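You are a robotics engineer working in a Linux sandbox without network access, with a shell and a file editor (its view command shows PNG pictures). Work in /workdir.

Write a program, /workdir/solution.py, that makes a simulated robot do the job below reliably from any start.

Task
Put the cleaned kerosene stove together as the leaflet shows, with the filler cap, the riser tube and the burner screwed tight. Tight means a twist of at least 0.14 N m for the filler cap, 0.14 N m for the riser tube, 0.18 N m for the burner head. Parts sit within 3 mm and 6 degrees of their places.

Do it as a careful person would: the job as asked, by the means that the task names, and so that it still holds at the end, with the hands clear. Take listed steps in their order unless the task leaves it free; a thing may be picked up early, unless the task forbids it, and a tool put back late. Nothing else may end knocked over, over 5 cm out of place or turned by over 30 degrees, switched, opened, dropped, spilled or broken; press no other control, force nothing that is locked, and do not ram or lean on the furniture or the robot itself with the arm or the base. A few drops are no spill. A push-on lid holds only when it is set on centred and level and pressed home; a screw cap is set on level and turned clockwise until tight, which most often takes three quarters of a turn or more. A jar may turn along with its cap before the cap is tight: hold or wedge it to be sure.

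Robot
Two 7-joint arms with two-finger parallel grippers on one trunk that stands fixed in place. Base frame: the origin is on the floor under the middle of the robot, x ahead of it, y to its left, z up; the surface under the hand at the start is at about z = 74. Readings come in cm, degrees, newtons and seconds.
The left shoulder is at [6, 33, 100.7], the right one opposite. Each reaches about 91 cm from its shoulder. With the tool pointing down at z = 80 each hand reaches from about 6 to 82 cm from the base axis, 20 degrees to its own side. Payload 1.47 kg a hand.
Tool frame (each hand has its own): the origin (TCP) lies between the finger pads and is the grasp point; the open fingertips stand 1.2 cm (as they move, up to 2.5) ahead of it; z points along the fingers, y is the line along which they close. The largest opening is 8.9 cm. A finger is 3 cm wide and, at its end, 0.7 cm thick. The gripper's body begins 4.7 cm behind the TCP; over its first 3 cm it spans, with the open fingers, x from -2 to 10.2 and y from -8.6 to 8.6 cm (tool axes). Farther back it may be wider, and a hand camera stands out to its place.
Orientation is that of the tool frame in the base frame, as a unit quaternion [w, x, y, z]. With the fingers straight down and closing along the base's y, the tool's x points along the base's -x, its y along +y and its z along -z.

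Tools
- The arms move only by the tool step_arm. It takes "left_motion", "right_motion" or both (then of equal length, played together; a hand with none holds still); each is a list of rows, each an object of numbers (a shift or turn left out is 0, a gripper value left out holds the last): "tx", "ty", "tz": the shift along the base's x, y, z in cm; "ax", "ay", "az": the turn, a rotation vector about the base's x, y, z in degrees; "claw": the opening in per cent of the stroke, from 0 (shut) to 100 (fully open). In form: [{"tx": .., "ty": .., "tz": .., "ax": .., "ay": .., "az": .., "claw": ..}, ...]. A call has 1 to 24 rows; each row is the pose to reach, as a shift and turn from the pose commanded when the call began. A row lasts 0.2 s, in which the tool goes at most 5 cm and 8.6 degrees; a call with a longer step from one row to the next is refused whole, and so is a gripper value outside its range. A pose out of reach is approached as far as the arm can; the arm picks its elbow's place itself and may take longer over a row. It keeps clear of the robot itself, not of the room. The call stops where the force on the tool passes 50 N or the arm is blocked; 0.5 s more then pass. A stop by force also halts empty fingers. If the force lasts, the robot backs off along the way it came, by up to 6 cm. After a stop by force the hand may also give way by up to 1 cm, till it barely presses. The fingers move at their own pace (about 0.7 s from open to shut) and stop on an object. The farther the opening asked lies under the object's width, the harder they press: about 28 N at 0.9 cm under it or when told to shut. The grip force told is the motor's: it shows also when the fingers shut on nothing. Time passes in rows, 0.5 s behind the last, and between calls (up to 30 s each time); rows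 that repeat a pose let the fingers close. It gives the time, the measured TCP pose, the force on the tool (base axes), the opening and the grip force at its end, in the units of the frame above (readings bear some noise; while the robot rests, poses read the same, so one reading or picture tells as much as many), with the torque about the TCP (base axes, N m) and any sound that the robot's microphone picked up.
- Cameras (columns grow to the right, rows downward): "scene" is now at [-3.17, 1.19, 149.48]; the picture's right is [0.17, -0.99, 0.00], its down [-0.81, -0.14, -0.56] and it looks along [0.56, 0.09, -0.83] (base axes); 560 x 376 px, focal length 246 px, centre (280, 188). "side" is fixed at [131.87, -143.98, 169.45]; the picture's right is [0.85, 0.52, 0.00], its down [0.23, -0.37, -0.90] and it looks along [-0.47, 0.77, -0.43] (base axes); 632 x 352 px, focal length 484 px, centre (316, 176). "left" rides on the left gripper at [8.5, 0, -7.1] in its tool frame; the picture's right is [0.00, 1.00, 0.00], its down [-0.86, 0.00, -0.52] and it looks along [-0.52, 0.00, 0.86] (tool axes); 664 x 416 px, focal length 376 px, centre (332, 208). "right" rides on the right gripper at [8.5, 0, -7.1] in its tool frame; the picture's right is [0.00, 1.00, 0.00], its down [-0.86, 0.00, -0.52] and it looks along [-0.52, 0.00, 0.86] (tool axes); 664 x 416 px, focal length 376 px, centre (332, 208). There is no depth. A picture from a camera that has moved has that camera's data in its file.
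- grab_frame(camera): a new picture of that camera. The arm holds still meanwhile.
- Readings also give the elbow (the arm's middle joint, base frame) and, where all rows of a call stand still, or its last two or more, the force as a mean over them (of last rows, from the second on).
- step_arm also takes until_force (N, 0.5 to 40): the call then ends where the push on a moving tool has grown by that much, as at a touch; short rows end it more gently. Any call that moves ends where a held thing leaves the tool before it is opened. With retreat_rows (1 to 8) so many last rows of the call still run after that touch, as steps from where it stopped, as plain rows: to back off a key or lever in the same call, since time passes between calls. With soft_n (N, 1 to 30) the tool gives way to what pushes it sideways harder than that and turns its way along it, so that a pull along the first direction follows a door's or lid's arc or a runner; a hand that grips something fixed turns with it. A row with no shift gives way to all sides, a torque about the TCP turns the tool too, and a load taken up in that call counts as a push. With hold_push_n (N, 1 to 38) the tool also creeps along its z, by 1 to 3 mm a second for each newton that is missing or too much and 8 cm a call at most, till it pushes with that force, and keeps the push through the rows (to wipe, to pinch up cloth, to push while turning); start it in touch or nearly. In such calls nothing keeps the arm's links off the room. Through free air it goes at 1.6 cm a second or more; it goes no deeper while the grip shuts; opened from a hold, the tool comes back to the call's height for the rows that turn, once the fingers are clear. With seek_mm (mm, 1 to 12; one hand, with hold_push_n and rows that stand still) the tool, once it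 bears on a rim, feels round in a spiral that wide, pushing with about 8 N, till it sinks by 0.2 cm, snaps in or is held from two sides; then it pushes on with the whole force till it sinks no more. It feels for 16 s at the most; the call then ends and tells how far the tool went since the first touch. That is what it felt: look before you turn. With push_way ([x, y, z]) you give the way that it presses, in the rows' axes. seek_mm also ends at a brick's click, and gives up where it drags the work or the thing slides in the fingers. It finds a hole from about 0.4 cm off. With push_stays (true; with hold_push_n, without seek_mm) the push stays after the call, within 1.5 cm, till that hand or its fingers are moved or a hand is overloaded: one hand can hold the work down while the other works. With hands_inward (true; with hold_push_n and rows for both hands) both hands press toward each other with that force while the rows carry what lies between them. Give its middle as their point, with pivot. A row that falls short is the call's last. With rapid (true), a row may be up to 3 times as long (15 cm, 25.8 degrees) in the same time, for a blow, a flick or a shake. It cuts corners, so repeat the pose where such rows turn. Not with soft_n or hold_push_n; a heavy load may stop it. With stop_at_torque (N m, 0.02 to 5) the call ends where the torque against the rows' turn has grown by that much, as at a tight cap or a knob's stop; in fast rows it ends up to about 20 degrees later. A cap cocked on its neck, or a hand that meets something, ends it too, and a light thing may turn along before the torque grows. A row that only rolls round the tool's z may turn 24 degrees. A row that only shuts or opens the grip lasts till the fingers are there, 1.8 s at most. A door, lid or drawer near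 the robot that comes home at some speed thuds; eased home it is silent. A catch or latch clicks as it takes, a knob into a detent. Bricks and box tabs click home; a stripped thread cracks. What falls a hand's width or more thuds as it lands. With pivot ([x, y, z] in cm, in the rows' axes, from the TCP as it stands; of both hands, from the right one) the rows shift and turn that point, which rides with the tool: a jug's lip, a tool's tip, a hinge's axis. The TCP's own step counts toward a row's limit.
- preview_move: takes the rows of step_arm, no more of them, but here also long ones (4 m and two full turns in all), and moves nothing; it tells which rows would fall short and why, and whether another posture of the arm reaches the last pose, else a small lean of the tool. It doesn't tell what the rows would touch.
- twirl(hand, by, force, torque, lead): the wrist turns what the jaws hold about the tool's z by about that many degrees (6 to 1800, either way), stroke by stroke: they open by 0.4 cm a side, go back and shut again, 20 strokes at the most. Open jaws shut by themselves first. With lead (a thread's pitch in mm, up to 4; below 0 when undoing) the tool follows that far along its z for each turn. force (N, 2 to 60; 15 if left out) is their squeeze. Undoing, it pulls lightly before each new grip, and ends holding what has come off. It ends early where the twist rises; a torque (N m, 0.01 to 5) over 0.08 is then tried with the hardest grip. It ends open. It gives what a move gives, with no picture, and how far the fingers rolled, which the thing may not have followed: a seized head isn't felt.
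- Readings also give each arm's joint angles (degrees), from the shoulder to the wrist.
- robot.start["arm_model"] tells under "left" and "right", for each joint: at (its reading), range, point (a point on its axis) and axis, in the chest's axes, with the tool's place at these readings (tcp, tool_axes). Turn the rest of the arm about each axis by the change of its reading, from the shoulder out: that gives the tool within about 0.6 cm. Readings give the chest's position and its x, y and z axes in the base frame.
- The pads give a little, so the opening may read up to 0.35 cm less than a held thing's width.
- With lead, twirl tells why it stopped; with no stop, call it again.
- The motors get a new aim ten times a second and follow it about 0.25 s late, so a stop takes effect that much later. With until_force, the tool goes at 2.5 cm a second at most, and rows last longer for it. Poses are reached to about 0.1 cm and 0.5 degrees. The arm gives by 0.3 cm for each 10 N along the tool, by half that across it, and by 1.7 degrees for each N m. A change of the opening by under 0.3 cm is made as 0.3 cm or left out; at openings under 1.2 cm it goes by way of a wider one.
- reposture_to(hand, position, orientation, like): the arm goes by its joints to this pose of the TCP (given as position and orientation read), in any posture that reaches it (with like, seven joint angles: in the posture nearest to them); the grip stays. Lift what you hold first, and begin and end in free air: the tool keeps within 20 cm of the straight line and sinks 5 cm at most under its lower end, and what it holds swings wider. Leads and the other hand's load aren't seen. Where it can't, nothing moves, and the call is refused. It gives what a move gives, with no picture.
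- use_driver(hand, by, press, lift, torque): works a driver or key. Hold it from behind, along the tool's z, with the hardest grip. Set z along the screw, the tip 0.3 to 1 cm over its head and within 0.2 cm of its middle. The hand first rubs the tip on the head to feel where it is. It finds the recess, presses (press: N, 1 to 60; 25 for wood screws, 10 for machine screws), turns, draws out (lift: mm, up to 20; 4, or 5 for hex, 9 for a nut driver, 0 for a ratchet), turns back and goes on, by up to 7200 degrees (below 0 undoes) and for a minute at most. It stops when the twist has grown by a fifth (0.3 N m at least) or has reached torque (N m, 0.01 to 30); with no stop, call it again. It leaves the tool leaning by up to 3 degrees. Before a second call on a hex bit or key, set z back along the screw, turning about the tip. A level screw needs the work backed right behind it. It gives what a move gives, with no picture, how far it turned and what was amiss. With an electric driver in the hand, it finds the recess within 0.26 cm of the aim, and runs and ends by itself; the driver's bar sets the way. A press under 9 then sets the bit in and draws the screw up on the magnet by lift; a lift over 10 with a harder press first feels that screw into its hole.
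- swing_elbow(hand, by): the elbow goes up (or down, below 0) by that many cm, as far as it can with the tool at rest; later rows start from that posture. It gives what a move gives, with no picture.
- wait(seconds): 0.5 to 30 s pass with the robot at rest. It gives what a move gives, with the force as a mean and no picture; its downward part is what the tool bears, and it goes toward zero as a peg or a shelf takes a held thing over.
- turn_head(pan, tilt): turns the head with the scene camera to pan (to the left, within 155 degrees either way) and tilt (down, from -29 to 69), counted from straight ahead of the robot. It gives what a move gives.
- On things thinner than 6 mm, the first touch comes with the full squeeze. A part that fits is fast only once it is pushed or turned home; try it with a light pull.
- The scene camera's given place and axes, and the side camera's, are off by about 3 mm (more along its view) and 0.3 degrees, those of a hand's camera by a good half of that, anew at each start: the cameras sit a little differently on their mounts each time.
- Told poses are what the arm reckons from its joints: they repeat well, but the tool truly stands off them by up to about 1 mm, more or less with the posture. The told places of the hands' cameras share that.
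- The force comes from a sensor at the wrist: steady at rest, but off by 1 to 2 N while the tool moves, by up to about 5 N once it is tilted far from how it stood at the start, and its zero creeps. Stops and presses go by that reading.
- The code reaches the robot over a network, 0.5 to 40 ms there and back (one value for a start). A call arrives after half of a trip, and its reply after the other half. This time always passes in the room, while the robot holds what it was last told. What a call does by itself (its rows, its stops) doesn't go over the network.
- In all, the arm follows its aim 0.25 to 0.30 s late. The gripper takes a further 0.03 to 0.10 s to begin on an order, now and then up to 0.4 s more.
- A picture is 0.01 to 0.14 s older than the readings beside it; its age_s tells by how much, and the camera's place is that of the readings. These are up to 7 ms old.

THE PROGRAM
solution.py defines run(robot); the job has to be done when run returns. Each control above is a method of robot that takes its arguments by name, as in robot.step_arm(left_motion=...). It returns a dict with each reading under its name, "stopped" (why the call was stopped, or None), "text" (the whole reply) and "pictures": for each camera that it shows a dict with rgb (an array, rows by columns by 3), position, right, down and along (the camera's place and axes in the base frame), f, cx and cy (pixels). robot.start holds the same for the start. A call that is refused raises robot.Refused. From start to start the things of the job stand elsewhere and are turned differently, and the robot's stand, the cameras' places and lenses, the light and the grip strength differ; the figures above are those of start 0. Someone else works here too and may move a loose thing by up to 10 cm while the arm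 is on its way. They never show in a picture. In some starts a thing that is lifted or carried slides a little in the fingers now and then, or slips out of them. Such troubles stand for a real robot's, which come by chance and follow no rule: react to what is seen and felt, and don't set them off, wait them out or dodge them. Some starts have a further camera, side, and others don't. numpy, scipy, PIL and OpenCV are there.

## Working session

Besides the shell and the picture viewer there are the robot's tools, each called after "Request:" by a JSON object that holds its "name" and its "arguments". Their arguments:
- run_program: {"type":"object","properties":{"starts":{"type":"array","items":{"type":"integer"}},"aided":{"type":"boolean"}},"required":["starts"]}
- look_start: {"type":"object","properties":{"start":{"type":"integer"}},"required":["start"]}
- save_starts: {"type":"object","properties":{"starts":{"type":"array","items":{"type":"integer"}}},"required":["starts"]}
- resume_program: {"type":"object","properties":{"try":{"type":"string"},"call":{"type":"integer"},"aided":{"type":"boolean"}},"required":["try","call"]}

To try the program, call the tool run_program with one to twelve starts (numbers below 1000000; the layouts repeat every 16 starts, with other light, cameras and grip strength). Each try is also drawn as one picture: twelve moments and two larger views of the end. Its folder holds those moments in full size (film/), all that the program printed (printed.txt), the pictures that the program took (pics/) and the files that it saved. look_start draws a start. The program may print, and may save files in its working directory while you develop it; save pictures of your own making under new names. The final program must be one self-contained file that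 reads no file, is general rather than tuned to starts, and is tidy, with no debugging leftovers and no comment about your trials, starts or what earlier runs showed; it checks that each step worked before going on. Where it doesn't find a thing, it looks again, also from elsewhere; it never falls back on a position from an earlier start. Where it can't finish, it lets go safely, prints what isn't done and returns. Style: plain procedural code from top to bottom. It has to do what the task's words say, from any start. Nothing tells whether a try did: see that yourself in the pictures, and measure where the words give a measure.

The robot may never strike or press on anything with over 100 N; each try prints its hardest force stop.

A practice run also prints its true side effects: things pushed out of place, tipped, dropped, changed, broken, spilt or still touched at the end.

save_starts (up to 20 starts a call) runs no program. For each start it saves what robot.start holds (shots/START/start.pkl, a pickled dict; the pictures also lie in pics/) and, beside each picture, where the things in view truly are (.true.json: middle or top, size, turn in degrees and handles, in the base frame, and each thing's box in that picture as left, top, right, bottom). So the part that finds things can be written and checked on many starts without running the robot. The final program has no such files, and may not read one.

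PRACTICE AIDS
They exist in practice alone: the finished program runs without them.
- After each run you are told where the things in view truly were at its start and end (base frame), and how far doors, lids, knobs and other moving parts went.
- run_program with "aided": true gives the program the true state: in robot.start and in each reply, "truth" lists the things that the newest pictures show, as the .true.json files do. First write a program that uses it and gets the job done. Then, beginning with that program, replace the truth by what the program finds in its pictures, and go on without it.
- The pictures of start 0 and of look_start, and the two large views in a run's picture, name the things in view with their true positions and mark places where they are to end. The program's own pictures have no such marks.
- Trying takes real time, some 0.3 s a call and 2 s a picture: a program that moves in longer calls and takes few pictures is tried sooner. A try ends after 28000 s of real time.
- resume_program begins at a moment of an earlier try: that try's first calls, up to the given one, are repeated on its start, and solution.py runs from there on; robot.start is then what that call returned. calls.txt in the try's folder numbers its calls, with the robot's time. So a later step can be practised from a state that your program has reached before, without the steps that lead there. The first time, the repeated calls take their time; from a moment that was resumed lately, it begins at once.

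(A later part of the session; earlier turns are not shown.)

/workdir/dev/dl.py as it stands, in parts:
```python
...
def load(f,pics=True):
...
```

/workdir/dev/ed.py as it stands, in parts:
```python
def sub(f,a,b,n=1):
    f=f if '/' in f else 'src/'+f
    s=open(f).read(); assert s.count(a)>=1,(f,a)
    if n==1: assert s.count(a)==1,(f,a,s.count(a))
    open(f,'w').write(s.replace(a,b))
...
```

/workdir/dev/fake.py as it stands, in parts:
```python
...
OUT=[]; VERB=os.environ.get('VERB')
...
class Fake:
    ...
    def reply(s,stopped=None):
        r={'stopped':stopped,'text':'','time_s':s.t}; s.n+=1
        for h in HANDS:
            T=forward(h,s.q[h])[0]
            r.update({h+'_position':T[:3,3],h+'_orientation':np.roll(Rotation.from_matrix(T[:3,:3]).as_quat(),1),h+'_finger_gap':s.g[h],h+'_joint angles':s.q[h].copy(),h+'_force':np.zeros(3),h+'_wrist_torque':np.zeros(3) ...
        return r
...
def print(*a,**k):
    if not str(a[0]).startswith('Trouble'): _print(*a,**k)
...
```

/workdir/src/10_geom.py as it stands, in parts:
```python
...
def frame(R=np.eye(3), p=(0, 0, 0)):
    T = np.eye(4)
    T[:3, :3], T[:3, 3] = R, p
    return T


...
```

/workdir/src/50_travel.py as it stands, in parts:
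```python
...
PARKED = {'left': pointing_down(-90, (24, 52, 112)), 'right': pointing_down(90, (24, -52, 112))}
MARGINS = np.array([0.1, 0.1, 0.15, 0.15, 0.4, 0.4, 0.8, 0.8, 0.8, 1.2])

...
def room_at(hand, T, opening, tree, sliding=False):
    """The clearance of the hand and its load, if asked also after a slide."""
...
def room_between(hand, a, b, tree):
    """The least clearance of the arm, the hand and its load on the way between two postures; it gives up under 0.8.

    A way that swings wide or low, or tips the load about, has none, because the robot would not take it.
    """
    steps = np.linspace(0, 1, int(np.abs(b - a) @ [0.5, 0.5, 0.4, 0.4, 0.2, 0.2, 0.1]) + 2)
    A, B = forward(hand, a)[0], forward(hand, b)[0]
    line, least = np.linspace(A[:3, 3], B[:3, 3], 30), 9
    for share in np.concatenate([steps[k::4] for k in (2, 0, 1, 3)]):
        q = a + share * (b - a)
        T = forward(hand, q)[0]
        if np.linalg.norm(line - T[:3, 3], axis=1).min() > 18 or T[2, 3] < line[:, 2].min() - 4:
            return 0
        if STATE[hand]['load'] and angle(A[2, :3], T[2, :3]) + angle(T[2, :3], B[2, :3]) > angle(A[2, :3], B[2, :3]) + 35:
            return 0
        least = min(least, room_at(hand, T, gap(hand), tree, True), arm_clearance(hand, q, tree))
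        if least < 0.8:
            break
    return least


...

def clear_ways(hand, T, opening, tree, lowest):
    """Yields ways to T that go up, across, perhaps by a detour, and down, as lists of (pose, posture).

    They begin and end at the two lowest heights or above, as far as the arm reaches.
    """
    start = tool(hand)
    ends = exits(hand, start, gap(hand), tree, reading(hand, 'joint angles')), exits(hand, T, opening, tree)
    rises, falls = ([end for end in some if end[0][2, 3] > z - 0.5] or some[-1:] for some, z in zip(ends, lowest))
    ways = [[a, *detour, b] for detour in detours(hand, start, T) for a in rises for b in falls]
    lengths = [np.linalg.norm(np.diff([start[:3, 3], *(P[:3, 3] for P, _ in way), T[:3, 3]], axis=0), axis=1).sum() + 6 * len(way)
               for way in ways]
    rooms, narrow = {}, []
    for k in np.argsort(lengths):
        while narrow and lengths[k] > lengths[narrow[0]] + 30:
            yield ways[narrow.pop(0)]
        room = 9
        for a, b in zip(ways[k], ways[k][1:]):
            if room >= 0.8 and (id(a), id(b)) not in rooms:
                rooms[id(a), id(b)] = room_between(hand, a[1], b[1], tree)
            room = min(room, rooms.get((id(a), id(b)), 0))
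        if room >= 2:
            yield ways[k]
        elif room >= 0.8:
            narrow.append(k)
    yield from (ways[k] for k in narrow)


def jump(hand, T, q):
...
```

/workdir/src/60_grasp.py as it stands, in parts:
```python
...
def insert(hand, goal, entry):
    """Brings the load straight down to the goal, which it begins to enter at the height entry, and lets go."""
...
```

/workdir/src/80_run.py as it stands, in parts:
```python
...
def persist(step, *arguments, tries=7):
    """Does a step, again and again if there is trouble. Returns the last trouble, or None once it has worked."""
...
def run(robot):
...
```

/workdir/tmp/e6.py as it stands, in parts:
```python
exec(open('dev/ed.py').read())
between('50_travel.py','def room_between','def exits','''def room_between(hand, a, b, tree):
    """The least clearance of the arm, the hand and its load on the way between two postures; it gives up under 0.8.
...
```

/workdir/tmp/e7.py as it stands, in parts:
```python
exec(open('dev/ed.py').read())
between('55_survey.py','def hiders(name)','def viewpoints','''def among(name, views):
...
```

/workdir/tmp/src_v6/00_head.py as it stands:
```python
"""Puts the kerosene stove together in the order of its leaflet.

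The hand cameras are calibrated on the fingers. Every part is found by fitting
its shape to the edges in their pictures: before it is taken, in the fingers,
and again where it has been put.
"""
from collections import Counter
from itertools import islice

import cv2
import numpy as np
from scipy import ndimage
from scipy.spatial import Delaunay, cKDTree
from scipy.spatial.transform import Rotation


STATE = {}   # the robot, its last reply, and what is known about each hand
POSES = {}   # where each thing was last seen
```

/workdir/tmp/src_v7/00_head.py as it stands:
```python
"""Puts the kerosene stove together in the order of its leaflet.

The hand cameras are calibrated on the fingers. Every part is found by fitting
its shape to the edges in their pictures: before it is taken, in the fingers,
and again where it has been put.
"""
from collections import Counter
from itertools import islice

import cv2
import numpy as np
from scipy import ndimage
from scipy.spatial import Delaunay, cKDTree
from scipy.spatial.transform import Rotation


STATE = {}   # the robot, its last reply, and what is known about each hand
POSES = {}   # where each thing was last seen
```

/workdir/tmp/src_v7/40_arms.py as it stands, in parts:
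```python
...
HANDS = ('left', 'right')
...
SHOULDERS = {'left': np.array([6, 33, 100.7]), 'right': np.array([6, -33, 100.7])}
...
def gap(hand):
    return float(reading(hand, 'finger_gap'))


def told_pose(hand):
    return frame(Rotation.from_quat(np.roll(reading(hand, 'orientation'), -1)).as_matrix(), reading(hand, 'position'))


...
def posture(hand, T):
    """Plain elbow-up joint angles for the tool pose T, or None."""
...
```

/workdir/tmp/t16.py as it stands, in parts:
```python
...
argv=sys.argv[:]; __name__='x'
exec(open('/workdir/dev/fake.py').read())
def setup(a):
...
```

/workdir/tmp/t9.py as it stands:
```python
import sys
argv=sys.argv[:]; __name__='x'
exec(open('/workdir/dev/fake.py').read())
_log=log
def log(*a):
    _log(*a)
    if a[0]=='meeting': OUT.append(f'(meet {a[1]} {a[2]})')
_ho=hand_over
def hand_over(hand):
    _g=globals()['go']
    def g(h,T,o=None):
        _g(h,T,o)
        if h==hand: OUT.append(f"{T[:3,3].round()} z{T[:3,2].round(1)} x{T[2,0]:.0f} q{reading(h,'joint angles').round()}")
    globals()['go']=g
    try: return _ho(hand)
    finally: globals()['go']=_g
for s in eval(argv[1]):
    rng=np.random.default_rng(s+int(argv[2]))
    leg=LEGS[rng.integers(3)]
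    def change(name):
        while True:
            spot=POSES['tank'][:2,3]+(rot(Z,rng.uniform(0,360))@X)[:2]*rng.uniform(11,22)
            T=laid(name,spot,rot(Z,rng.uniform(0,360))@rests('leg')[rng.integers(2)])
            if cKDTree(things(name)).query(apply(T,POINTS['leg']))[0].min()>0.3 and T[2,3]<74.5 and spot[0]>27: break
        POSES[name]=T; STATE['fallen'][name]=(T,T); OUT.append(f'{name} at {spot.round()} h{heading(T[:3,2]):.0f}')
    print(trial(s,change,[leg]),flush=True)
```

Request:
{"name": "run_program", "arguments": {"starts": [112,115,116,118,121,122,125,126]}}

```text
start 112: the program ran to its end; ended at 1169 s after 598 calls; force stops 0; side effects: none; picture: runs/031_start112/film.png
truly, at the start (base frame, cm): stove tank middle [49.3, 11.9, 79.4], turned 89.0 degrees; spirit cup middle [32.8, -14.8, 75.4], turned -91.0 degrees; flame ring middle [41.4, -7.4, 75.7], turned -91.0 degrees; flame cap middle [40.3, -15.9, 75.9], turned -91.0 degrees; pump plunger middle [60.0, 46.7, 77.6], turned -107.0 degrees; stove leg middle [35.8, 32.6, 84.3], turned -85.0 degrees; stove leg middle [41.3, 33.0, 84.3], turned -85.0 degrees; stove leg middle [46.8, 33.5, 84.3], turned -85.0 degrees; pan ring middle [53.3, -15.1, 76.1], turned -91.0 degrees; filler cap middle [38.5, -20.6, 75.6], turned -174.0 degrees; riser tube middle [32.1, -26.6, 76.1], turned 3.0 degrees; burner head middle [32.9, -6.3, 77.2], turned -91.0 degrees; leg rack middle [44.1, 35.3, 75.9], turned -85.0 degrees; burner parts board middle [45.8, -15.0, 74.8], turned -91.0 degrees
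truly, at the end (base frame, cm): stove tank middle [49.5, 11.7, 79.4], turned 90.0 degrees; spirit cup middle [49.5, 11.6, 86.4], turned -58.0 degrees; flame ring middle [49.6, 11.7, 90.5], turned -58.0 degrees; flame cap middle [49.6, 11.7, 91.4], turned -72.0 degrees; pump plunger middle [58.5, 11.7, 83.7], turned -73.0 degrees; stove leg middle [53.3, 5.1, 85.1], turned -60.0 degrees; stove leg middle [42.0, 11.7, 85.1], turned 180.0 degrees; stove leg middle [53.4, 18.2, 85.1], turned 60.0 degrees; pan ring middle [49.6, 11.7, 93.8], turned -84.0 degrees; filler cap middle [46.6, 16.9, 82.2], turned -121.0 degrees; riser tube middle [49.5, 11.7, 84.8], turned -53.0 degrees; burner head middle [49.5, 11.7, 88.6], turned -74.0 degrees
Trouble: the flame cap slipped out of the fingers.
Trouble: the pan ring does not sit in its place.
Trouble: the pan ring does not sit in its place.
The stove is put together.

start 115: the program ran to its end; ended at 623 s after 240 calls; force stops 0; side effects: ks pump is still touched; picture: runs/031_start115/film.png
truly, at the start (base frame, cm): stove tank middle [51.4, 10.1, 79.4], turned -176.0 degrees; spirit cup middle [37.4, -24.3, 75.4], turned -162.0 degrees; flame ring middle [48.0, -6.4, 75.5], turned -100.0 degrees; flame cap middle [43.9, -21.1, 75.9], turned -88.0 degrees; pump plunger middle [40.8, 36.2, 78.4], turned 58.0 degrees; stove leg middle [43.9, 29.8, 84.3], turned -85.0 degrees; stove leg middle [49.4, 30.3, 84.3], turned -85.0 degrees; stove leg middle [54.9, 30.8, 84.3], turned -85.0 degrees; pan ring middle [56.8, -19.7, 76.1], turned -88.0 degrees; filler cap middle [44.1, -29.1, 75.6], turned -88.0 degrees; riser tube middle [39.1, -37.0, 75.4], turned 95.0 degrees; burner head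 middle [39.9, -8.6, 77.2], turned 164.0 degrees; burner parts board middle [49.3, -19.9, 74.8], turned -88.0 degrees; leg rack middle [52.2, 32.6, 75.9], turned -85.0 degrees
truly, at the end (base frame, cm): stove tank middle [51.3, 10.1, 79.4], turned -176.0 degrees; spirit cup middle [37.4, -24.3, 75.4], turned -162.0 degrees; flame ring middle [48.0, -6.4, 75.5], turned -100.0 degrees; flame cap middle [43.9, -21.1, 75.9], turned -88.0 degrees; pump plunger middle [47.7, 17.6, 88.4], turned 144.0 degrees; stove leg middle [43.9, 29.8, 84.3], turned -85.0 degrees; stove leg middle [49.4, 30.3, 84.3], turned -85.0 degrees; stove leg middle [54.9, 30.8, 84.3], turned -85.0 degrees; pan ring middle [56.8, -19.7, 76.1], turned -88.0 degrees; filler cap middle [46.4, 6.7, 82.2], turned -30.0 degrees; riser tube middle [39.1, -37.0, 75.4], turned 95.0 degrees; burner head middle [39.9, -8.6, 77.2], turned 164.0 degrees; leg rack middle [52.2, 32.6, 75.9], turned -85.0 degrees; yellow school t-shirt middle [82.9, 22.0, 77.5], its own corners (two of the hem, then the upper outer ends) [[74.8, 22.5, 74.2], [82.4, 24.3, 74.1], [84.5, 12.2, 74.1], [76.8, 29.3, 74.3]], the middle of its top edge [92.1, 16.7, 74.2], 17% lying open; burner parts board middle [49.3, -19.9, 74.8], turned -88.0 degrees
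Trouble: the left hand did not get through.
Trouble: the left hand did not get through.
Trouble: the left hand did not get through.
Trouble: the left hand did not get through.
Trouble: the left hand did not get through.
Trouble: the left hand did not get through.
Trouble: the left hand did not get through.
Trouble: the left hand did not get through.
Trouble: the left hand did not get through.
Trouble: the left hand did not get through.
Not done: pump plunger, riser tube, spirit cup, burner head, flame ring, flame cap, first leg, second leg, third leg, pan ring.

start 116: the program ran to its end; ended at 967 s after 529 calls; force stops 0; side effects: none; picture: runs/031_start116/film.png
truly, at the start (base frame, cm): stove tank middle [44.4, 15.1, 79.4], turned -94.0 degrees; spirit cup middle [27.5, -13.6, 75.4], turned -91.0 degrees; flame ring middle [36.1, -6.3, 75.7], turned -91.0 degrees; flame cap middle [33.4, -13.8, 75.9], turned -84.0 degrees; pump plunger middle [41.3, 46.7, 77.6], turned 177.0 degrees; stove leg middle [34.4, 34.9, 84.3], turned -90.0 degrees; stove leg middle [39.9, 34.8, 84.3], turned -90.0 degrees; stove leg middle [45.3, 34.8, 84.3], turned -90.0 degrees; pan ring middle [48.0, -14.0, 76.1], turned -91.0 degrees; filler cap middle [34.8, -22.7, 75.6], turned -91.0 degrees; riser tube middle [27.6, -20.6, 76.1], turned -174.0 degrees; burner head middle [29.0, -2.4, 77.2], turned -15.0 degrees; burner parts board middle [40.5, -13.8, 74.8], turned -91.0 degrees; leg rack middle [42.9, 36.8, 75.9], turned -90.0 degrees; yellow school t-shirt middle [72.9, 27.0, 77.5], its own corners (two of the hem, then the upper outer ends) [[64.8, 27.5, 74.2], [72.4, 29.3, 74.1], [74.5, 17.2, 74.1], [66.8, 34.3, 74.3]], the middle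 of its top edge [82.1, 21.7, 74.2], 17% lying open; stove leaflet middle [72.4, -11.2, 87.3], turned -96.0 degrees
truly, at the end (base frame, cm): stove tank middle [44.4, 15.1, 79.4], turned -95.0 degrees; spirit cup middle [44.3, 15.1, 86.4], turned -84.0 degrees; flame ring middle [44.4, 15.1, 90.5], turned -47.0 degrees; flame cap middle [44.2, 15.1, 91.4], turned -48.0 degrees; pump plunger middle [35.3, 15.9, 83.7], turned 168.0 degrees; stove leg middle [41.1, 21.9, 85.1], turned 115.0 degrees; stove leg middle [51.7, 14.7, 85.1], turned -5.0 degrees; stove leg middle [40.1, 8.8, 85.1], turned -125.0 degrees; pan ring middle [44.3, 15.1, 93.8], turned -65.0 degrees; filler cap middle [46.9, 9.7, 82.2], turned -56.0 degrees; riser tube middle [44.3, 15.1, 84.8], turned -161.0 degrees; burner head middle [44.3, 15.1, 88.6], turned 13.0 degrees; leg rack middle [42.9, 36.9, 75.9], turned -90.0 degrees
The stove is put together.

start 118: the program ran to its end; ended at 980 s after 527 calls; force stops 0; side effects: none; picture: runs/031_start118/film.png
truly, at the start (base frame, cm): stove tank middle [53.1, 14.4, 79.4], turned -79.0 degrees; spirit cup middle [37.9, -16.3, 75.4], turned -91.0 degrees; flame ring middle [55.8, -3.3, 75.5], turned 168.0 degrees; flame cap middle [45.4, -17.5, 75.9], turned -91.0 degrees; pump plunger middle [58.1, 41.0, 78.4], turned 169.0 degrees; stove leg middle [48.9, 34.4, 84.3], turned -85.0 degrees; stove leg middle [54.4, 34.9, 84.3], turned -85.0 degrees; stove leg middle [59.9, 35.3, 84.3], turned -85.0 degrees; pan ring middle [58.4, -16.8, 76.1], turned -91.0 degrees; filler cap middle [45.2, -25.5, 75.6], turned -91.0 degrees; riser tube middle [39.2, -22.7, 76.1], turned 105.0 degrees; burner head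 middle [36.7, -3.9, 77.2], turned -136.0 degrees; burner parts board middle [50.9, -16.6, 74.8], turned -91.0 degrees
truly, at the end (base frame, cm): stove tank middle [53.5, 14.6, 79.4], turned -77.0 degrees; spirit cup middle [53.5, 14.6, 86.4], turned -58.0 degrees; flame ring middle [53.5, 14.6, 90.5], turned -130.0 degrees; flame cap middle [53.5, 14.6, 91.4], turned -69.0 degrees; pump plunger middle [44.7, 12.7, 83.7], turned 94.0 degrees; stove leg middle [48.4, 20.2, 85.1], turned 132.0 degrees; stove leg middle [60.8, 16.3, 85.1], turned 13.0 degrees; stove leg middle [51.2, 7.6, 85.1], turned -107.0 degrees; pan ring middle [53.4, 14.6, 93.8], turned -58.0 degrees; filler cap middle [57.5, 10.2, 82.2], turned -44.0 degrees; riser tube middle [53.5, 14.6, 84.8], turned -82.0 degrees; burner head middle [53.5, 14.6, 88.6], turned -126.0 degrees
The stove is put together.

start 121: the program ran to its end; ended at 1208 s after 619 calls; force stops 0; side effects: none; picture: runs/031_start121/film.png
truly, at the start (base frame, cm): stove tank middle [42.3, 12.6, 79.4], turned 177.0 degrees; spirit cup middle [27.6, -13.3, 75.4], turned -93.0 degrees; flame ring middle [35.2, -5.2, 75.7], turned 84.0 degrees; flame cap middle [31.3, -25.5, 75.9], turned 70.0 degrees; pump plunger middle [52.1, 48.1, 75.3], turned 179.0 degrees; stove leg middle [39.9, 34.1, 84.3], turned -89.0 degrees; stove leg middle [45.4, 34.3, 84.3], turned -89.0 degrees; stove leg middle [50.9, 34.4, 84.3], turned -89.0 degrees; pan ring middle [48.0, -14.5, 76.1], turned -93.0 degrees; filler cap middle [34.8, -19.9, 75.6], turned 126.0 degrees; riser tube middle [29.5, -19.7, 76.2], turned -83.0 degrees; burner head middle [26.1, -1.4, 77.2], turned -159.0 degrees;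 burner parts board middle [40.5, -14.0, 74.8], turned -93.0 degrees; stove leaflet middle [74.1, -19.4, 87.3], turned -102.0 degrees; leg rack middle [48.3, 36.4, 75.9], turned -89.0 degrees
truly, at the end (base frame, cm): stove tank middle [42.1, 12.0, 79.4], turned 175.0 degrees; spirit cup middle [42.2, 12.0, 86.4], turned 7.0 degrees; flame ring middle [42.1, 12.0, 90.5], turned 110.0 degrees; flame cap middle [42.2, 12.0, 91.4], turned -147.0 degrees; pump plunger middle [42.9, 21.1, 83.7], turned -145.0 degrees; stove leg middle [49.0, 15.3, 85.1], turned 25.0 degrees; stove leg middle [41.4, 4.7, 85.1], turned -95.0 degrees; stove leg middle [36.0, 16.3, 85.1], turned 145.0 degrees; pan ring middle [42.2, 12.0, 93.8], turned -48.0 degrees; filler cap middle [36.7, 9.5, 82.2], turned 130.0 degrees; riser tube middle [42.1, 12.1, 84.8], turned -138.0 degrees; burner head middle [42.1, 12.1, 88.6], turned -132.0 degrees
Trouble: the riser tube slipped out of the fingers.
Trouble: the flame cap slipped out of the fingers.
Trouble: the third leg slipped out of the fingers.
The stove is put together.

start 122: the program ran to its end; ended at 1017 s after 532 calls; force stops 0; side effects: none; picture: runs/031_start122/film.png
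truly, at the start (base frame, cm): stove tank middle [53.4, 9.7, 79.4], turned 0.0 degrees; spirit cup middle [38.5, -20.0, 75.4], turned -90.0 degrees; flame ring middle [48.6, -6.4, 75.5], turned -173.0 degrees; flame cap middle [46.0, -21.0, 75.9], turned -90.0 degrees; pump plunger middle [61.7, 45.0, 77.6], turned -49.0 degrees; stove leg middle [43.5, 29.1, 84.3], turned -89.0 degrees; stove leg middle [49.0, 29.3, 84.3], turned -89.0 degrees; stove leg middle [54.5, 29.4, 84.3], turned -89.0 degrees; pan ring middle [59.0, -20.0, 76.1], turned -90.0 degrees; filler cap middle [43.1, -32.0, 75.6], turned 89.0 degrees; riser tube middle [39.2, -26.1, 76.1], turned 32.0 degrees; burner head middle [36.3, -10.2, 77.2], turned 79.0 degrees; burner parts board middle [51.5, -20.0, 74.8], turned -90.0 degrees; leg rack middle [51.9, 31.3, 75.9], turned -89.0 degrees
truly, at the end (base frame, cm): stove tank middle [53.3, 9.9, 79.4], turned 0.0 degrees; spirit cup middle [53.4, 9.8, 86.4], turned -70.0 degrees; flame ring middle [53.4, 9.9, 90.5], turned -63.0 degrees; flame cap middle [53.4, 9.8, 91.4], turned -50.0 degrees; pump plunger middle [53.3, 0.8, 83.7], turned 161.0 degrees; stove leg middle [46.7, 6.1, 85.1], turned -150.0 degrees; stove leg middle [53.3, 17.2, 85.1], turned 90.0 degrees; stove leg middle [59.8, 6.2, 85.1], turned -30.0 degrees; pan ring middle [53.4, 9.9, 93.8], turned -66.0 degrees; filler cap middle [58.5, 12.8, 82.2], turned 127.0 degrees; riser tube middle [53.3, 9.8, 84.8], turned -175.0 degrees; burner head middle [53.3, 9.8, 88.6], turned 92.0 degrees
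The stove is put together.

start 125: the program ran to its end; ended at 1071 s after 550 calls; force stops 0; side effects: none; picture: runs/031_start125/film.png
truly, at the start (base frame, cm): stove tank middle [45.1, 1.4, 79.4], turned -90.0 degrees; spirit cup middle [27.3, -24.1, 75.4], turned -91.0 degrees; flame ring middle [36.0, -16.8, 75.7], turned -91.0 degrees; flame cap middle [34.8, -25.2, 75.9], turned -91.0 degrees; pump plunger middle [36.9, 33.5, 78.4], turned 85.0 degrees; stove leg middle [30.9, 25.9, 84.3], turned -106.0 degrees; stove leg middle [36.2, 24.4, 84.3], turned -106.0 degrees; stove leg middle [41.4, 22.8, 84.3], turned -106.0 degrees; pan ring middle [47.8, -24.5, 76.1], turned -91.0 degrees; filler cap middle [33.4, -31.3, 75.6], turned -156.0 degrees; riser tube middle [27.2, -32.6, 77.1], turned -91.0 degrees; burner head middle [30.4, -3.6, 76.5], turned -106.0 degrees; burner parts board middle [40.3, -24.4, 74.8], turned -91.0 degrees; leg rack middle [39.6, 25.5, 75.9], turned -106.0 degrees; yellow school t-shirt middle [72.9, 17.0, 77.5], its own corners (two of the hem, then the upper outer ends) [[64.8, 17.5, 74.2], [72.4, 19.3, 74.1], [74.5, 7.2, 74.1], [66.8, 24.3, 74.3]], the middle of its top edge [82.1, 11.7, 74.2], 17% lying open; stove leaflet middle [73.0, -29.0, 87.3], turned -102.0 degrees
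truly, at the end (base frame, cm): stove tank middle [45.1, 1.3, 79.4], turned -91.0 degrees; spirit cup middle [45.1, 1.3, 86.4], turned -77.0 degrees; flame ring middle [45.2, 1.3, 90.5], turned -73.0 degrees; flame cap middle [45.0, 1.3, 91.4], turned -48.0 degrees; pump plunger middle [36.1, 1.4, 83.7], turned -91.0 degrees; stove leg middle [41.4, 7.9, 85.1], turned 119.0 degrees; stove leg middle [52.5, 1.3, 85.1], turned -1.0 degrees; stove leg middle [41.3, -5.1, 85.1], turned -121.0 degrees; pan ring middle [45.0, 1.4, 93.8], turned -18.0 degrees; filler cap middle [48.0, -3.9, 82.2], turned -163.0 degrees; riser tube middle [45.1, 1.3, 84.8], turned -73.0 degrees; burner head middle [45.1, 1.3, 88.6], turned 179.0 degrees
The stove is put together.

start 126: the program ran to its end; ended at 1022 s after 543 calls; force stops 0; side effects: none; picture: runs/031_start126/film.png
truly, at the start (base frame, cm): stove tank middle [35.6, 13.9, 79.4], turned 3.0 degrees; spirit cup middle [25.2, -15.2, 75.4], turned 155.0 degrees; flame ring middle [44.0, -1.5, 75.5], turned 2.0 degrees; flame cap middle [36.0, -16.0, 75.9], turned -90.0 degrees; pump plunger middle [40.0, 39.1, 78.4], turned -175.0 degrees; stove leg middle [37.9, 33.4, 84.3], turned -87.0 degrees; stove leg middle [43.4, 33.8, 84.3], turned -87.0 degrees; stove leg middle [48.9, 34.1, 84.3], turned -87.0 degrees; pan ring middle [49.0, -15.0, 76.1], turned -90.0 degrees; filler cap middle [34.3, -22.2, 75.6], turned 71.0 degrees; riser tube middle [30.4, -28.4, 75.6], turned -50.0 degrees; burner head middle [33.4, -2.8, 77.2], turned -127.0 degrees; burner parts board middle [41.5, -15.0, 74.8], turned -90.0 degrees; stove leaflet middle [73.5, -16.9, 87.3], turned -103.0 degrees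; leg rack middle [46.3, 36.0, 75.9], turned -87.0 degrees
truly, at the end (base frame, cm): stove tank middle [35.6, 13.9, 79.4], turned 2.0 degrees; spirit cup middle [35.7, 13.8, 86.4], turned -174.0 degrees; flame ring middle [35.7, 14.0, 90.5], turned 64.0 degrees; flame cap middle [35.7, 13.9, 91.4], turned -68.0 degrees; pump plunger middle [35.9, 4.9, 83.7], turned 158.0 degrees; stove leg middle [29.3, 10.0, 85.1], turned -148.0 degrees; stove leg middle [35.4, 21.3, 85.1], turned 92.0 degrees; stove leg middle [42.2, 10.2, 85.1], turned -28.0 degrees; pan ring middle [35.8, 14.0, 93.8], turned -84.0 degrees; filler cap middle [40.7, 17.0, 82.2], turned 115.0 degrees; burner head middle [35.6, 13.9, 88.6], turned -95.0 degrees
Trouble: the flame cap is no longer where it was seen.
The stove is put together.
```

```bash
cd /workdir && awk '/checkpoint done filler cap/{on=1} on' runs/031_start115/log.txt | cut -c1-230 | head -70
```

```text
== checkpoint done filler cap call 120 t 228.3 23:33:46
121 step r  p[49.38  8.6  96.96] f[-0.1 -0.4 -0.1] m[ 0.06 -0.01 -0.02] g8.89/0 
122 repo r  p[ 23.83 -51.85 112.05] f[ 0.1 -0.1  0.6] m[ 0.02  0.01 -0.01] g8.89/0 
123 repo l  p[37.21 36.2  89.92] f[-0.1 -0.4 -0.3] m[ 0.05 -0.02  0.  ] g3.74/0 
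124 step l  p[37.2  36.22 89.99] f[ 0.4 -0.3 -0.3] m[0.03 0.05 0.  ] g8.89/0 
125 look left
126 repo l  p[40.75 39.86 89.89] f[-0.1 -0.5 -0.1] m[ 0.07 -0.03  0.  ] g8.89/0 
127 look left
  seen pump plunger 0.68 [40.86 36.09 78.52] tilt 0.3 
plan left 0.22 2.38 4.4 tilt 60 lean 60 True
128 repo l  p[37.59 41.59 84.93] f[-0.6 -0.9 -0.2] m[ 0.05 -0.1   0.06] g8.89/0 
129 step l  p[37.59 41.59 84.92] f[-0.7 -1.2 -0.4] m[ 0.05 -0.12  0.08] g5.39/0 
130 look left
  last look 0.67 [ 0.01 -0.14  0.01] 0.2
131 step l  p[38.28 40.38 84.14] f[-0.5 -1.1 -0.1] m[ 0.06 -0.09  0.06] g4.41/0 
132 step l {'until_force': 4} p[39.82 37.76 82.44] f[-0.5 -1.   0.1] m[ 0.08 -0.07  0.04] g4.41/0 
133 step l  p[39.82 37.77 82.44] f[-0.3 -1.   0.3] m[ 0.09 -0.08  0.05] g2.34/21 
took pump plunger True 2.34 2.38 [-0.03 -0.   -0.03]
134 step l  p[39.82 37.72 88.47] f[-0.4 -1.4 -0.7] m[ 0.07 -0.09  0.06] g2.34/21 
135 step l  p[39.78 37.72 98.49] f[-0.5 -1.1 -0.6] m[ 0.05 -0.09  0.06] g2.34/22 
136 repo l  p[35.92 19.06 97.13] f[ 0.3 -0.5 -0.4] m[ 0.06  0.03 -0.04] g2.31/21 
137 repo l  p[31.97  0.33 81.73] f[ 0.4  0.3 -0.7] m[-0.09  0.08  0.06] g2.31/20 
138 look left
in hand 0.65 [ 0.21 -0.    0.09] [ 0.08 -1.09 -0.1 ]
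139 step l {'until_force': 3} p[31.96  0.17 77.23] f[0.7 0.6 0.2] m[-0.1   0.09  0.06] g2.31/20 stopped in row 14 (left hand): the force on the tool changed by as much as was asked; the 
140 step l  p[31.93  0.18 77.3 ] f[0.  0.8 1.8] m[-0.09  0.08  0.06] g3.18/0 
141 step l  p[31.13 -2.14 81.74] f[0.5 0.  0. ] m[-0.07  0.09  0.06] g3.18/0 
142 repo l  p[37.32  5.59 86.43] f[ 0.2 -0.5 -0.4] m[ 0.07  0.02 -0.01] g3.18/0 
143 step l  p[37.32  5.54 86.43] f[ 0.3 -0.7 -0.1] m[ 0.1   0.03 -0.01] g8.89/0 
144 look left
145 repo l  p[36.6   0.53 86.52] f[ 0.4  0.  -0.1] m[-0.01  0.07  0.01] g8.89/0 
146 look left
  seen pump plunger 0.59 [34.54  3.12 75.19] tilt 89.0 
plan left -0.32 2.38 4.4 tilt 26 lean 115 False
147 repo l  p[34.81  3.53 84.77] f[-0.3 -0.8 -0.1] m[ 0.13 -0.04 -0.06] g8.89/0 
148 step l  p[34.81  3.53 84.77] f[-0.1 -0.9  0.1] m[ 0.15 -0.03 -0.06] g5.35/0 
149 step l  p[34.81  3.52 81.73] f[ 0.3 -0.9 -0.3] m[ 0.14  0.04 -0.09] g5.35/0 
150 look left
  last look 0.65 [ 0.02  0.11 -0.18] 0.3
151 step l  p[34.31  3.07 80.21] f[ 0.1 -0.7  0.1] m[ 0.12  0.   -0.07] g4.38/0 
152 step l {'until_force': 4} p[33.26  1.94 77.05] f[-0.2 -1.   0.2] m[ 0.17 -0.06 -0.06] g4.38/0 
153 step l  p[33.27  1.94 77.07] f[-0.1 -1.1  0.7] m[ 0.18 -0.06 -0.07] g2.34/21 
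took pump plunger True 2.34 2.38 [ 0.03 -0.05  0.03]
154 step l  p[33.24  1.97 83.07] f[-0.2 -0.8 -0.1] m[ 0.15 -0.05 -0.07] g2.34/21 
155 repo l  p[39.64  9.92 89.41] f[0.5 0.3 0.3] m[-0.21  0.08  0.12] g2.34/21 
156 repo l  p[44.67 15.45 89.12] f[-0.3  0.5 -0.1] m[-0.23  0.09 -0.04] g2.34/22 
157 step l  p[46.04 17.76 87.74] f[0.2 1.  0.1] m[-0.26  0.09 -0.03] g2.34/21 
158 look left
in hand 0.63 [ 0.01 -0.   -0.01] [ 0.2   0.34 -0.42]
159 step l  p[46.05 17.74 90.74] f[0.3 0.6 0. ] m[-0.24  0.09  0.02] g2.34/21 
160 step l  p[46.05 17.73 90.73] f[0.2 0.5 0. ] m[-0.24  0.09  0.01] g2.34/21 
161 step l  p[46.05 17.73 90.73] f[0.4 0.5 0.1] m[-0.24  0.1   0.03] g2.34/21 
162 step l  p[46.05 17.73 90.73] f[ 0.3  0.5 -0.1] m[-0.23  0.08  0.03] g2.34/21 
163 step l  p[46.05 17.73 90.73] f[0.1 0.6 0. ] m[-0.23  0.08  0.  ] g2.34/21 
164 step l  p[46.05 17.73 90.73] f[ 0.1  0.5 -0.2] m[-0.21  0.06  0.01] g2.34/22 
165 step l  p[46.05 17.73 90.73] f[ 0.2  0.5 -0.2] m[-0.22  0.07  0.  ] g2.34/21 
TROUBLE the left hand did not get through
166 repo l  p[44.57 17.82 88.32] f[ 0.3  0.7 -0.4] m[-0.2   0.05  0.  ] g2.34/22 
167 step l  p[45.9  17.79 87.69] f[ 0.   1.  -0.2] m[-0.22  0.07 -0.05] g2.34/21 
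168 look left
in hand 0.61 [ 0.01 -0.   -0.01] [ 0.04  0.08 -0.06]
  seen tank 0.6 [51.61 10.01 79.33] tilt 0.0 94.2
169 step l  p[45.89 17.77 90.7 ] f[-0.2  0.5  0.3] m[-0.27  0.12 -0.02] g2.34/21 
170 step l  p[45.9  17.77 90.7 ] f[-0.1  0.6  0.4] m[-0.28  0.12 -0.02] g2.34/22 
171 step l  p[45.9  17.77 90.7 ] f[0.  0.6 0.3] m[-0.28  0.11 -0.02] g2.34/21 
172 step l  p[45.9  17.77 90.7 ] f[-0.2  0.6  0.3] m[-0.27  0.11 -0.04] g2.34/21 
173 step l  p[45.9  17.77 90.7 ] f[-0.1  0.6  0.3] m[-0.26  0.11 -0.03] g2.34/21 
174 step l  p[45.9  17.77 90.7 ] f[-0.1  0.6  0.3] m[-0.27  0.11 -0.03] g2.34/21 
175 step l  p[45.9  17.77 90.7 ] f[0.  0.4 0.2] m[-0.26  0.1   0.  ] g2.34/21 
TROUBLE the left hand did not get through
```

```bash
cd /workdir && dev/L 031_start112 "done third leg" | cut -c1-170; dev/L 031_start126 "done flame ring" | head -20 | cut -c1-170
```

```text
523 == checkpoint done third leg call 523 t 997.9 23:55:17
527   seen pan ring 0.67 [ 53.32 -14.92  76.2 ] tilt 0.3 
527 plan right 0.86 2.7 4.7 tilt 0 lean 0 False
531   last look 0.59 [-0.12 -0.09 -0.19] 0.4
534 took pan ring True 2.84 2.7 [-0.05  0.02 -0.01]
538 in hand 0.48 [-0.11  0.06  0.01] [-0.02 -0.14 -0.92]
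540 in hand 0.43 [-0.01 -0.    0.01] [-0.08 -0.18 -0.03]
540   seen tank 0.43 [49.38 11.71 79.21] tilt 0.0 -0.4
542   lowered 0.1
544 == checkpoint put pan ring call 544 t 1051.3 23:56:22
549   seen tank 0.55 [49.4  11.83 79.39] tilt 0.0 -0.2
549 CHECK pan ring 0.63 [0.02 0.23 0.03] 0.6
549 TROUBLE the pan ring does not sit in its place
553   seen pan ring 0.65 [49.46 12.08 93.81] tilt 0.5 
553 plan left 0.93 2.7 4.7 tilt 0 lean 0 False
556   last look 0.74 [-0.04 -0.05 -0.1 ] 0.5
559 took pan ring True 2.84 2.7 [ 0.01 -0.01  0.05]
562 in hand 0.49 [ 0.01 -0.06  0.03] [ 0.18 -0.23 -0.04]
564 in hand 0.52 [ 0.   -0.01 -0.  ] [-0.07  0.16 -0.04]
564   seen tank 0.53 [49.38 11.79 79.31] tilt 0.0 -0.2
566   lowered -0.01
568 == checkpoint put pan ring call 568 t 1106.8 23:57:34
573   seen tank 0.55 [49.39 11.83 79.41] tilt 0.0 -0.1
573 CHECK pan ring 0.64 [ 0.18 -0.1   0.02] 0.6
573 TROUBLE the pan ring does not sit in its place
577   seen pan ring 0.66 [49.62 11.73 93.82] tilt 0.5 
577 plan left 0.93 2.7 4.7 tilt 1 lean 0 False
580   last look 0.73 [-0.05 -0.04 -0.11] 0.5
583 took pan ring True 2.81 2.7 [0.01 0.01 0.06]
586 in hand 0.43 [-0.04 -0.11  0.28] [ 0.79 -0.1   0.45]
588 in hand 0.47 [ 0.01 -0.02 -0.02] [-0.08  0.28 -0.13]
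588   seen tank 0.57 [49.4  11.78 79.3 ] tilt 0.0 -0.2
590   lowered -0.01
592 == checkpoint put pan ring call 592 t 1155.8 23:58:46
597   seen tank 0.56 [49.4  11.82 79.4 ] tilt 0.0 -0.1
597 CHECK pan ring 0.67 [ 0.07 -0.01  0.03] 0.5
597 == checkpoint done pan ring call 597 t 1162.2 23:58:56
379 == checkpoint done flame ring call 379 t 721.6 23:50:19
383   seen flame cap 0.63 [ 36.01 -15.92  75.96] tilt 0.1 
383 plan left 0.74 2.36 4.4 tilt 0 lean 0 False
388   last look 0.17 [ 0.05 -0.07 -0.01] 0.2
388 TROUBLE the flame cap is no longer where it was seen
393   seen flame cap 0.57 [ 36.08 -15.98  75.99] tilt 0.0 
393 plan right 0.72 2.36 4.4 tilt 0 lean 0 False
398   last look 0.39 [-0.09  0.05 -0.01] 0.1
401 took flame cap True 2.31 2.36 [-0.02 -0.   -0.03]
405 in hand 0.46 [0.06 0.   0.03] [-0.01 -0.96  0.02]
407 in hand 0.41 [ 0.01 -0.   -0.01] [ 0.02 -0.65 -0.01]
407   seen tank 0.47 [35.61 13.97 79.39] tilt 0.0 -88.3
409   lowered -0.13
411 == checkpoint put flame cap call 411 t 783.8 23:51:27
416   seen tank 0.5 [35.61 14.   79.39] tilt 0.0 -88.3
416 CHECK flame cap 0.43 [-0.    0.02 -0.1 ] 0.6
416 == checkpoint done flame cap call 416 t 789.5 23:51:35
422   seen first leg 0.64 [49.   34.12 84.3 ] tilt 1.4 93.3
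422 plan left 0.49 0.48 2.5 tilt 1 lean 100 False
426   last look 0.68 [ 0.03 -0.01  0.03] 0.2
```

```bash
cd /workdir && cat > tmp/t17.py <<'P'
import sys
argv=sys.argv[:]; __name__='x'
exec(open('/workdir/dev/fake.py').read())
def from_cp(run,cp):
    s,p,_,st0=pickle.load(open(f'/workdir/runs/{run}/cp_{cp}.pkl','rb'))
    P,c,st=pickle.load(open(f'/workdir/tmp/scene{int(run.split("start")[1])%16}.pkl','rb')); st.update(st0)
    POSES.clear(); POSES.update(p); STATE.update(s); r=Fake(st); STATE['robot']=r; OUT.clear()
    r.q={h:posture(h,PARKED[h]) for h in HANDS}; STATE['now']=r.reply()
    for h in HANDS: STATE[h].update({'bias':np.eye(4),'sent':told_pose(h),'load':None})
if argv[1:]:
    from_cp(argv[1],argv[2]); VERB=1
    print(persist(mount,argv[3],tries=3),' '.join(OUT))
P
export OMP_NUM_THREADS=1; timeout 500 python3 tmp/t17.py 031_start115 done_filler_cap "pump plunger" | cut -c1-330; grep -h -A3 "seen pump plunger" runs/02*_start{3,19,35}/log.txt | grep plan
```

```text
the left hand did not get through [pump pl l m0.22 w2.38 t60 L60 VIA] [pump pl l m-0.43 w2.38 t31 L115] 
   GO FAIL ['mount', 'put', 'aim'] from [46.  17.7 90.7] [ 0.69  0.72 -0.01] [  54.   22.    3.  133.  -79.   95. -172.] to [52.4 16.4 89.2] [-0.3   0.92 -0.24] [ 40.87  64.23  -4.2   51.7  -40.06 128.   129.86]
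      rises [(90.7, 2.8, 5.3), (90.7, 2.8, 6.2), (90.8, 2.8, 7.1), (90.8, 2.8, 8.5), (90.8, 2.8, 8.9), (91.4, 2.8, 4.8), (91.4, 2.63, 5.4), (92.1, 2.45, 5.5), (93.0, 1.96, 6.0), (91.4, 2.8, 6.3), (92.1, 2.51, 7.4), (93.0, 1.96, 8.9), (94.3, 1.22, 11.2), (91.4, 2.8, 6.8), (92.1, 2.8, 8.3), (93.0, 2.8, 10.2), (94.3, 2.8, 13.3), (9
      falls [(89.2, 2.08, 5.6), (92.2, 2.8, 8.3), (95.2, 2.8, 10.8), (99.2, 2.8, 21.8), (104.2, 2.8, 26.8), (110.2, 2.8, 29.0)] 
   !! the left hand did not get through 
   GO FAIL ['mount', 'put', 'insert'] from [46.  17.7 90.7] [ 0.69  0.72 -0.01] [  54.   22.    2.  133.  -79.   95. -172.] to [51.  22.6 91.1] [-0.3   0.92 -0.24] [ 36.74  49.    -3.11  75.56 -41.17 119.29 134.03]
      rises [(90.7, 2.8, 5.3), (90.7, 2.8, 6.2), (90.7, 2.8, 7.1), (90.7, 2.8, 8.5), (90.8, 2.8, 8.9), (91.3, 2.8, 4.8), (91.3, 2.59, 5.3), (92.0, 2.4, 5.5), (92.9, 1.92, 6.0), (91.3, 2.8, 6.3), (92.0, 2.5, 7.4), (92.9, 1.95, 8.9), (94.3, 1.21, 11.2), (91.3, 2.8, 6.8), (92.0, 2.8, 8.2), (92.9, 2.8, 10.2), (94.3, 2.8, 13.3), (91.
      falls [(91.1, 2.01, 4.9), (94.1, 2.35, 7.8), (97.1, 2.8, 10.7), (101.1, 2.8, 23.7), (106.1, 2.8, 28.7), (112.1, 2.8, 33.9), (119.1, 2.8, 33.7)] 
   !! the left hand did not get through 
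   GO FAIL ['mount', 'put', 'insert'] from [46.  17.7 90.7] [ 0.69  0.72 -0.01] [  54.   22.    2.  133.  -79.   95. -172.] to [51.  22.6 91.1] [-0.3   0.92 -0.24] [ 36.74  49.    -3.11  75.56 -41.17 119.29 134.03]
      rises [(90.7, 2.8, 5.3), (90.7, 2.8, 6.2), (90.7, 2.8, 7.1), (90.7, 2.8, 8.5), (90.8, 2.8, 8.9), (91.3, 2.8, 4.8), (91.3, 2.59, 5.3), (92.0, 2.4, 5.5), (92.9, 1.92, 6.0), (91.3, 2.8, 6.3), (92.0, 2.5, 7.4), (92.9, 1.95, 8.9), (94.3, 1.21, 11.2), (91.3, 2.8, 6.8), (92.0, 2.8, 8.2), (92.9, 2.8, 10.2), (94.3, 2.8, 13.3), (91.
      falls [(91.1, 2.01, 4.9), (94.1, 2.35, 7.8), (97.1, 2.8, 10.7), (101.1, 2.8, 23.7), (106.1, 2.8, 28.7), (112.1, 2.8, 33.9), (119.1, 2.8, 33.7)] 
   !! the left hand did not get through
plan left 0.22 2.38 4.4 tilt 60 lean 60 True
plan left 0.15 2.38 4.4 tilt 15 lean 90 Falsegrep: runs/02*_start3/log.txt: No such file or directory
```

```bash
cd /workdir && python3 - <<'P'
exec(open('dev/ed.py').read())
sub('00_head.py',"from scipy.spatial import Delaunay","from scipy.sparse.csgraph import dijkstra\nfrom scipy.spatial import Delaunay")
sub('50_travel.py',"MARGINS = ","SWEEPS = np.array([0.5, 0.5, 0.4, 0.4, 0.2, 0.2, 0.1])   # how far a degree of each joint counts\nMARGINS = ")
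sub('50_travel.py',"@ [0.5, 0.5, 0.4, 0.4, 0.2, 0.2, 0.1])","@ SWEEPS)")
sub('50_travel.py',"def clear_ways(",'''def roundabout(hand, rises, falls, tree):
    """A way from one of the rises to one of the falls, through postures picked at random in free air; None if there is none."""
    chance, stops = np.random.default_rng(), rises + falls
    for R in Rotation.random(600, random_state=chance).as_matrix():
        P = frame(R, chance.uniform([22, -30, 98], [60, 30, 122]) + Y * SHOULDERS[hand] / 2)
        q = posture(hand, P) if R[2, 2] < -0.2 and room_at(hand, P, gap(hand), tree, True) > 2.2 else None
        if q is not None and q[3] < 155:
            stops.append((P, q))
    angles = np.array([q for _, q in stops])
    lengths, free = (np.abs(angles[:, None] - angles) @ SWEEPS + 5) ** 1.3, set()
    for _ in range(300):
        totals, before, _ = dijkstra(lengths, indices=range(len(rises)), min_only=True, return_predecessors=True)
        way = [len(rises) + np.argmin(totals[len(rises):][:len(falls)])]
        while before[way[0]] >= 0:
            way.insert(0, before[way[0]])
        for i, j in zip(way, way[1:]):
            if (i, j) not in free and room_between(hand, angles[i], angles[j], tree) < 1.2:
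                lengths[i, j] = np.inf
                break
            free.add((i, j))
        else:
            return [stops[k] for k in way] if len(way) > 1 else None
    return None


def clear_ways(''')
sub('50_travel.py',"""    yield from (ways[k] for k in narrow)
""","""    yield from (ways[k] for k in narrow)
    yield roundabout(hand, rises, falls, tree) if falls else None
""")
P
cat >> tmp/t17.py <<'P'
P
sed -i 's/^if argv\[1:\]:/_rb=roundabout\ndef roundabout(h,a,b,t):\n    t0=time.time(); w=_rb(h,a,b,t); OUT.append(f"\\n RB {time.time()-t0:.1f}s "+(" ".join(f"{P[:3,3].round()}{q.round()}" for P,q in w) if w else "None")); return w\nif argv[1:]:/' tmp/t17.py
export OMP_NUM_THREADS=1; (timeout 500 python3 tmp/t9.py "[8]" 0 > tmp/o2.txt 2>&1 &); timeout 500 python3 tmp/t17.py 031_start115 done_filler_cap "pump plunger" | cut -c1-420; sleep 15; cut -c1-250 tmp/o2.txt
```

```text
None [pump pl l m0.22 w2.38 t60 L60 VIA] [pump pl l m-0.43 w2.38 t31 L115] 
 RB 2.1s [42. 11. 91.][  59.   26.    7.  125.  -72.  102. -174.] [ 43.  -2. 105.][ 59.  25.  -2.  74. -29. 107. -46.] [ 51.   3. 107.][ 47.  26.  -2.  67. -25. 103.  73.] [52. 16. 95.][ 41.  60.  -4.  51. -43. 132. 125.]
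8: sim 92s 48 calls cpu 23s third leg at [60. 24.] h-3 [third l l m-0.7 w0.98 t0 L90] (meet 63 -0.29) [38. -6. 92.] z[ 0.  -0.7 -0.7] x1 q[  44.   -2.   -1.  137.   74.   32. -108.]
```

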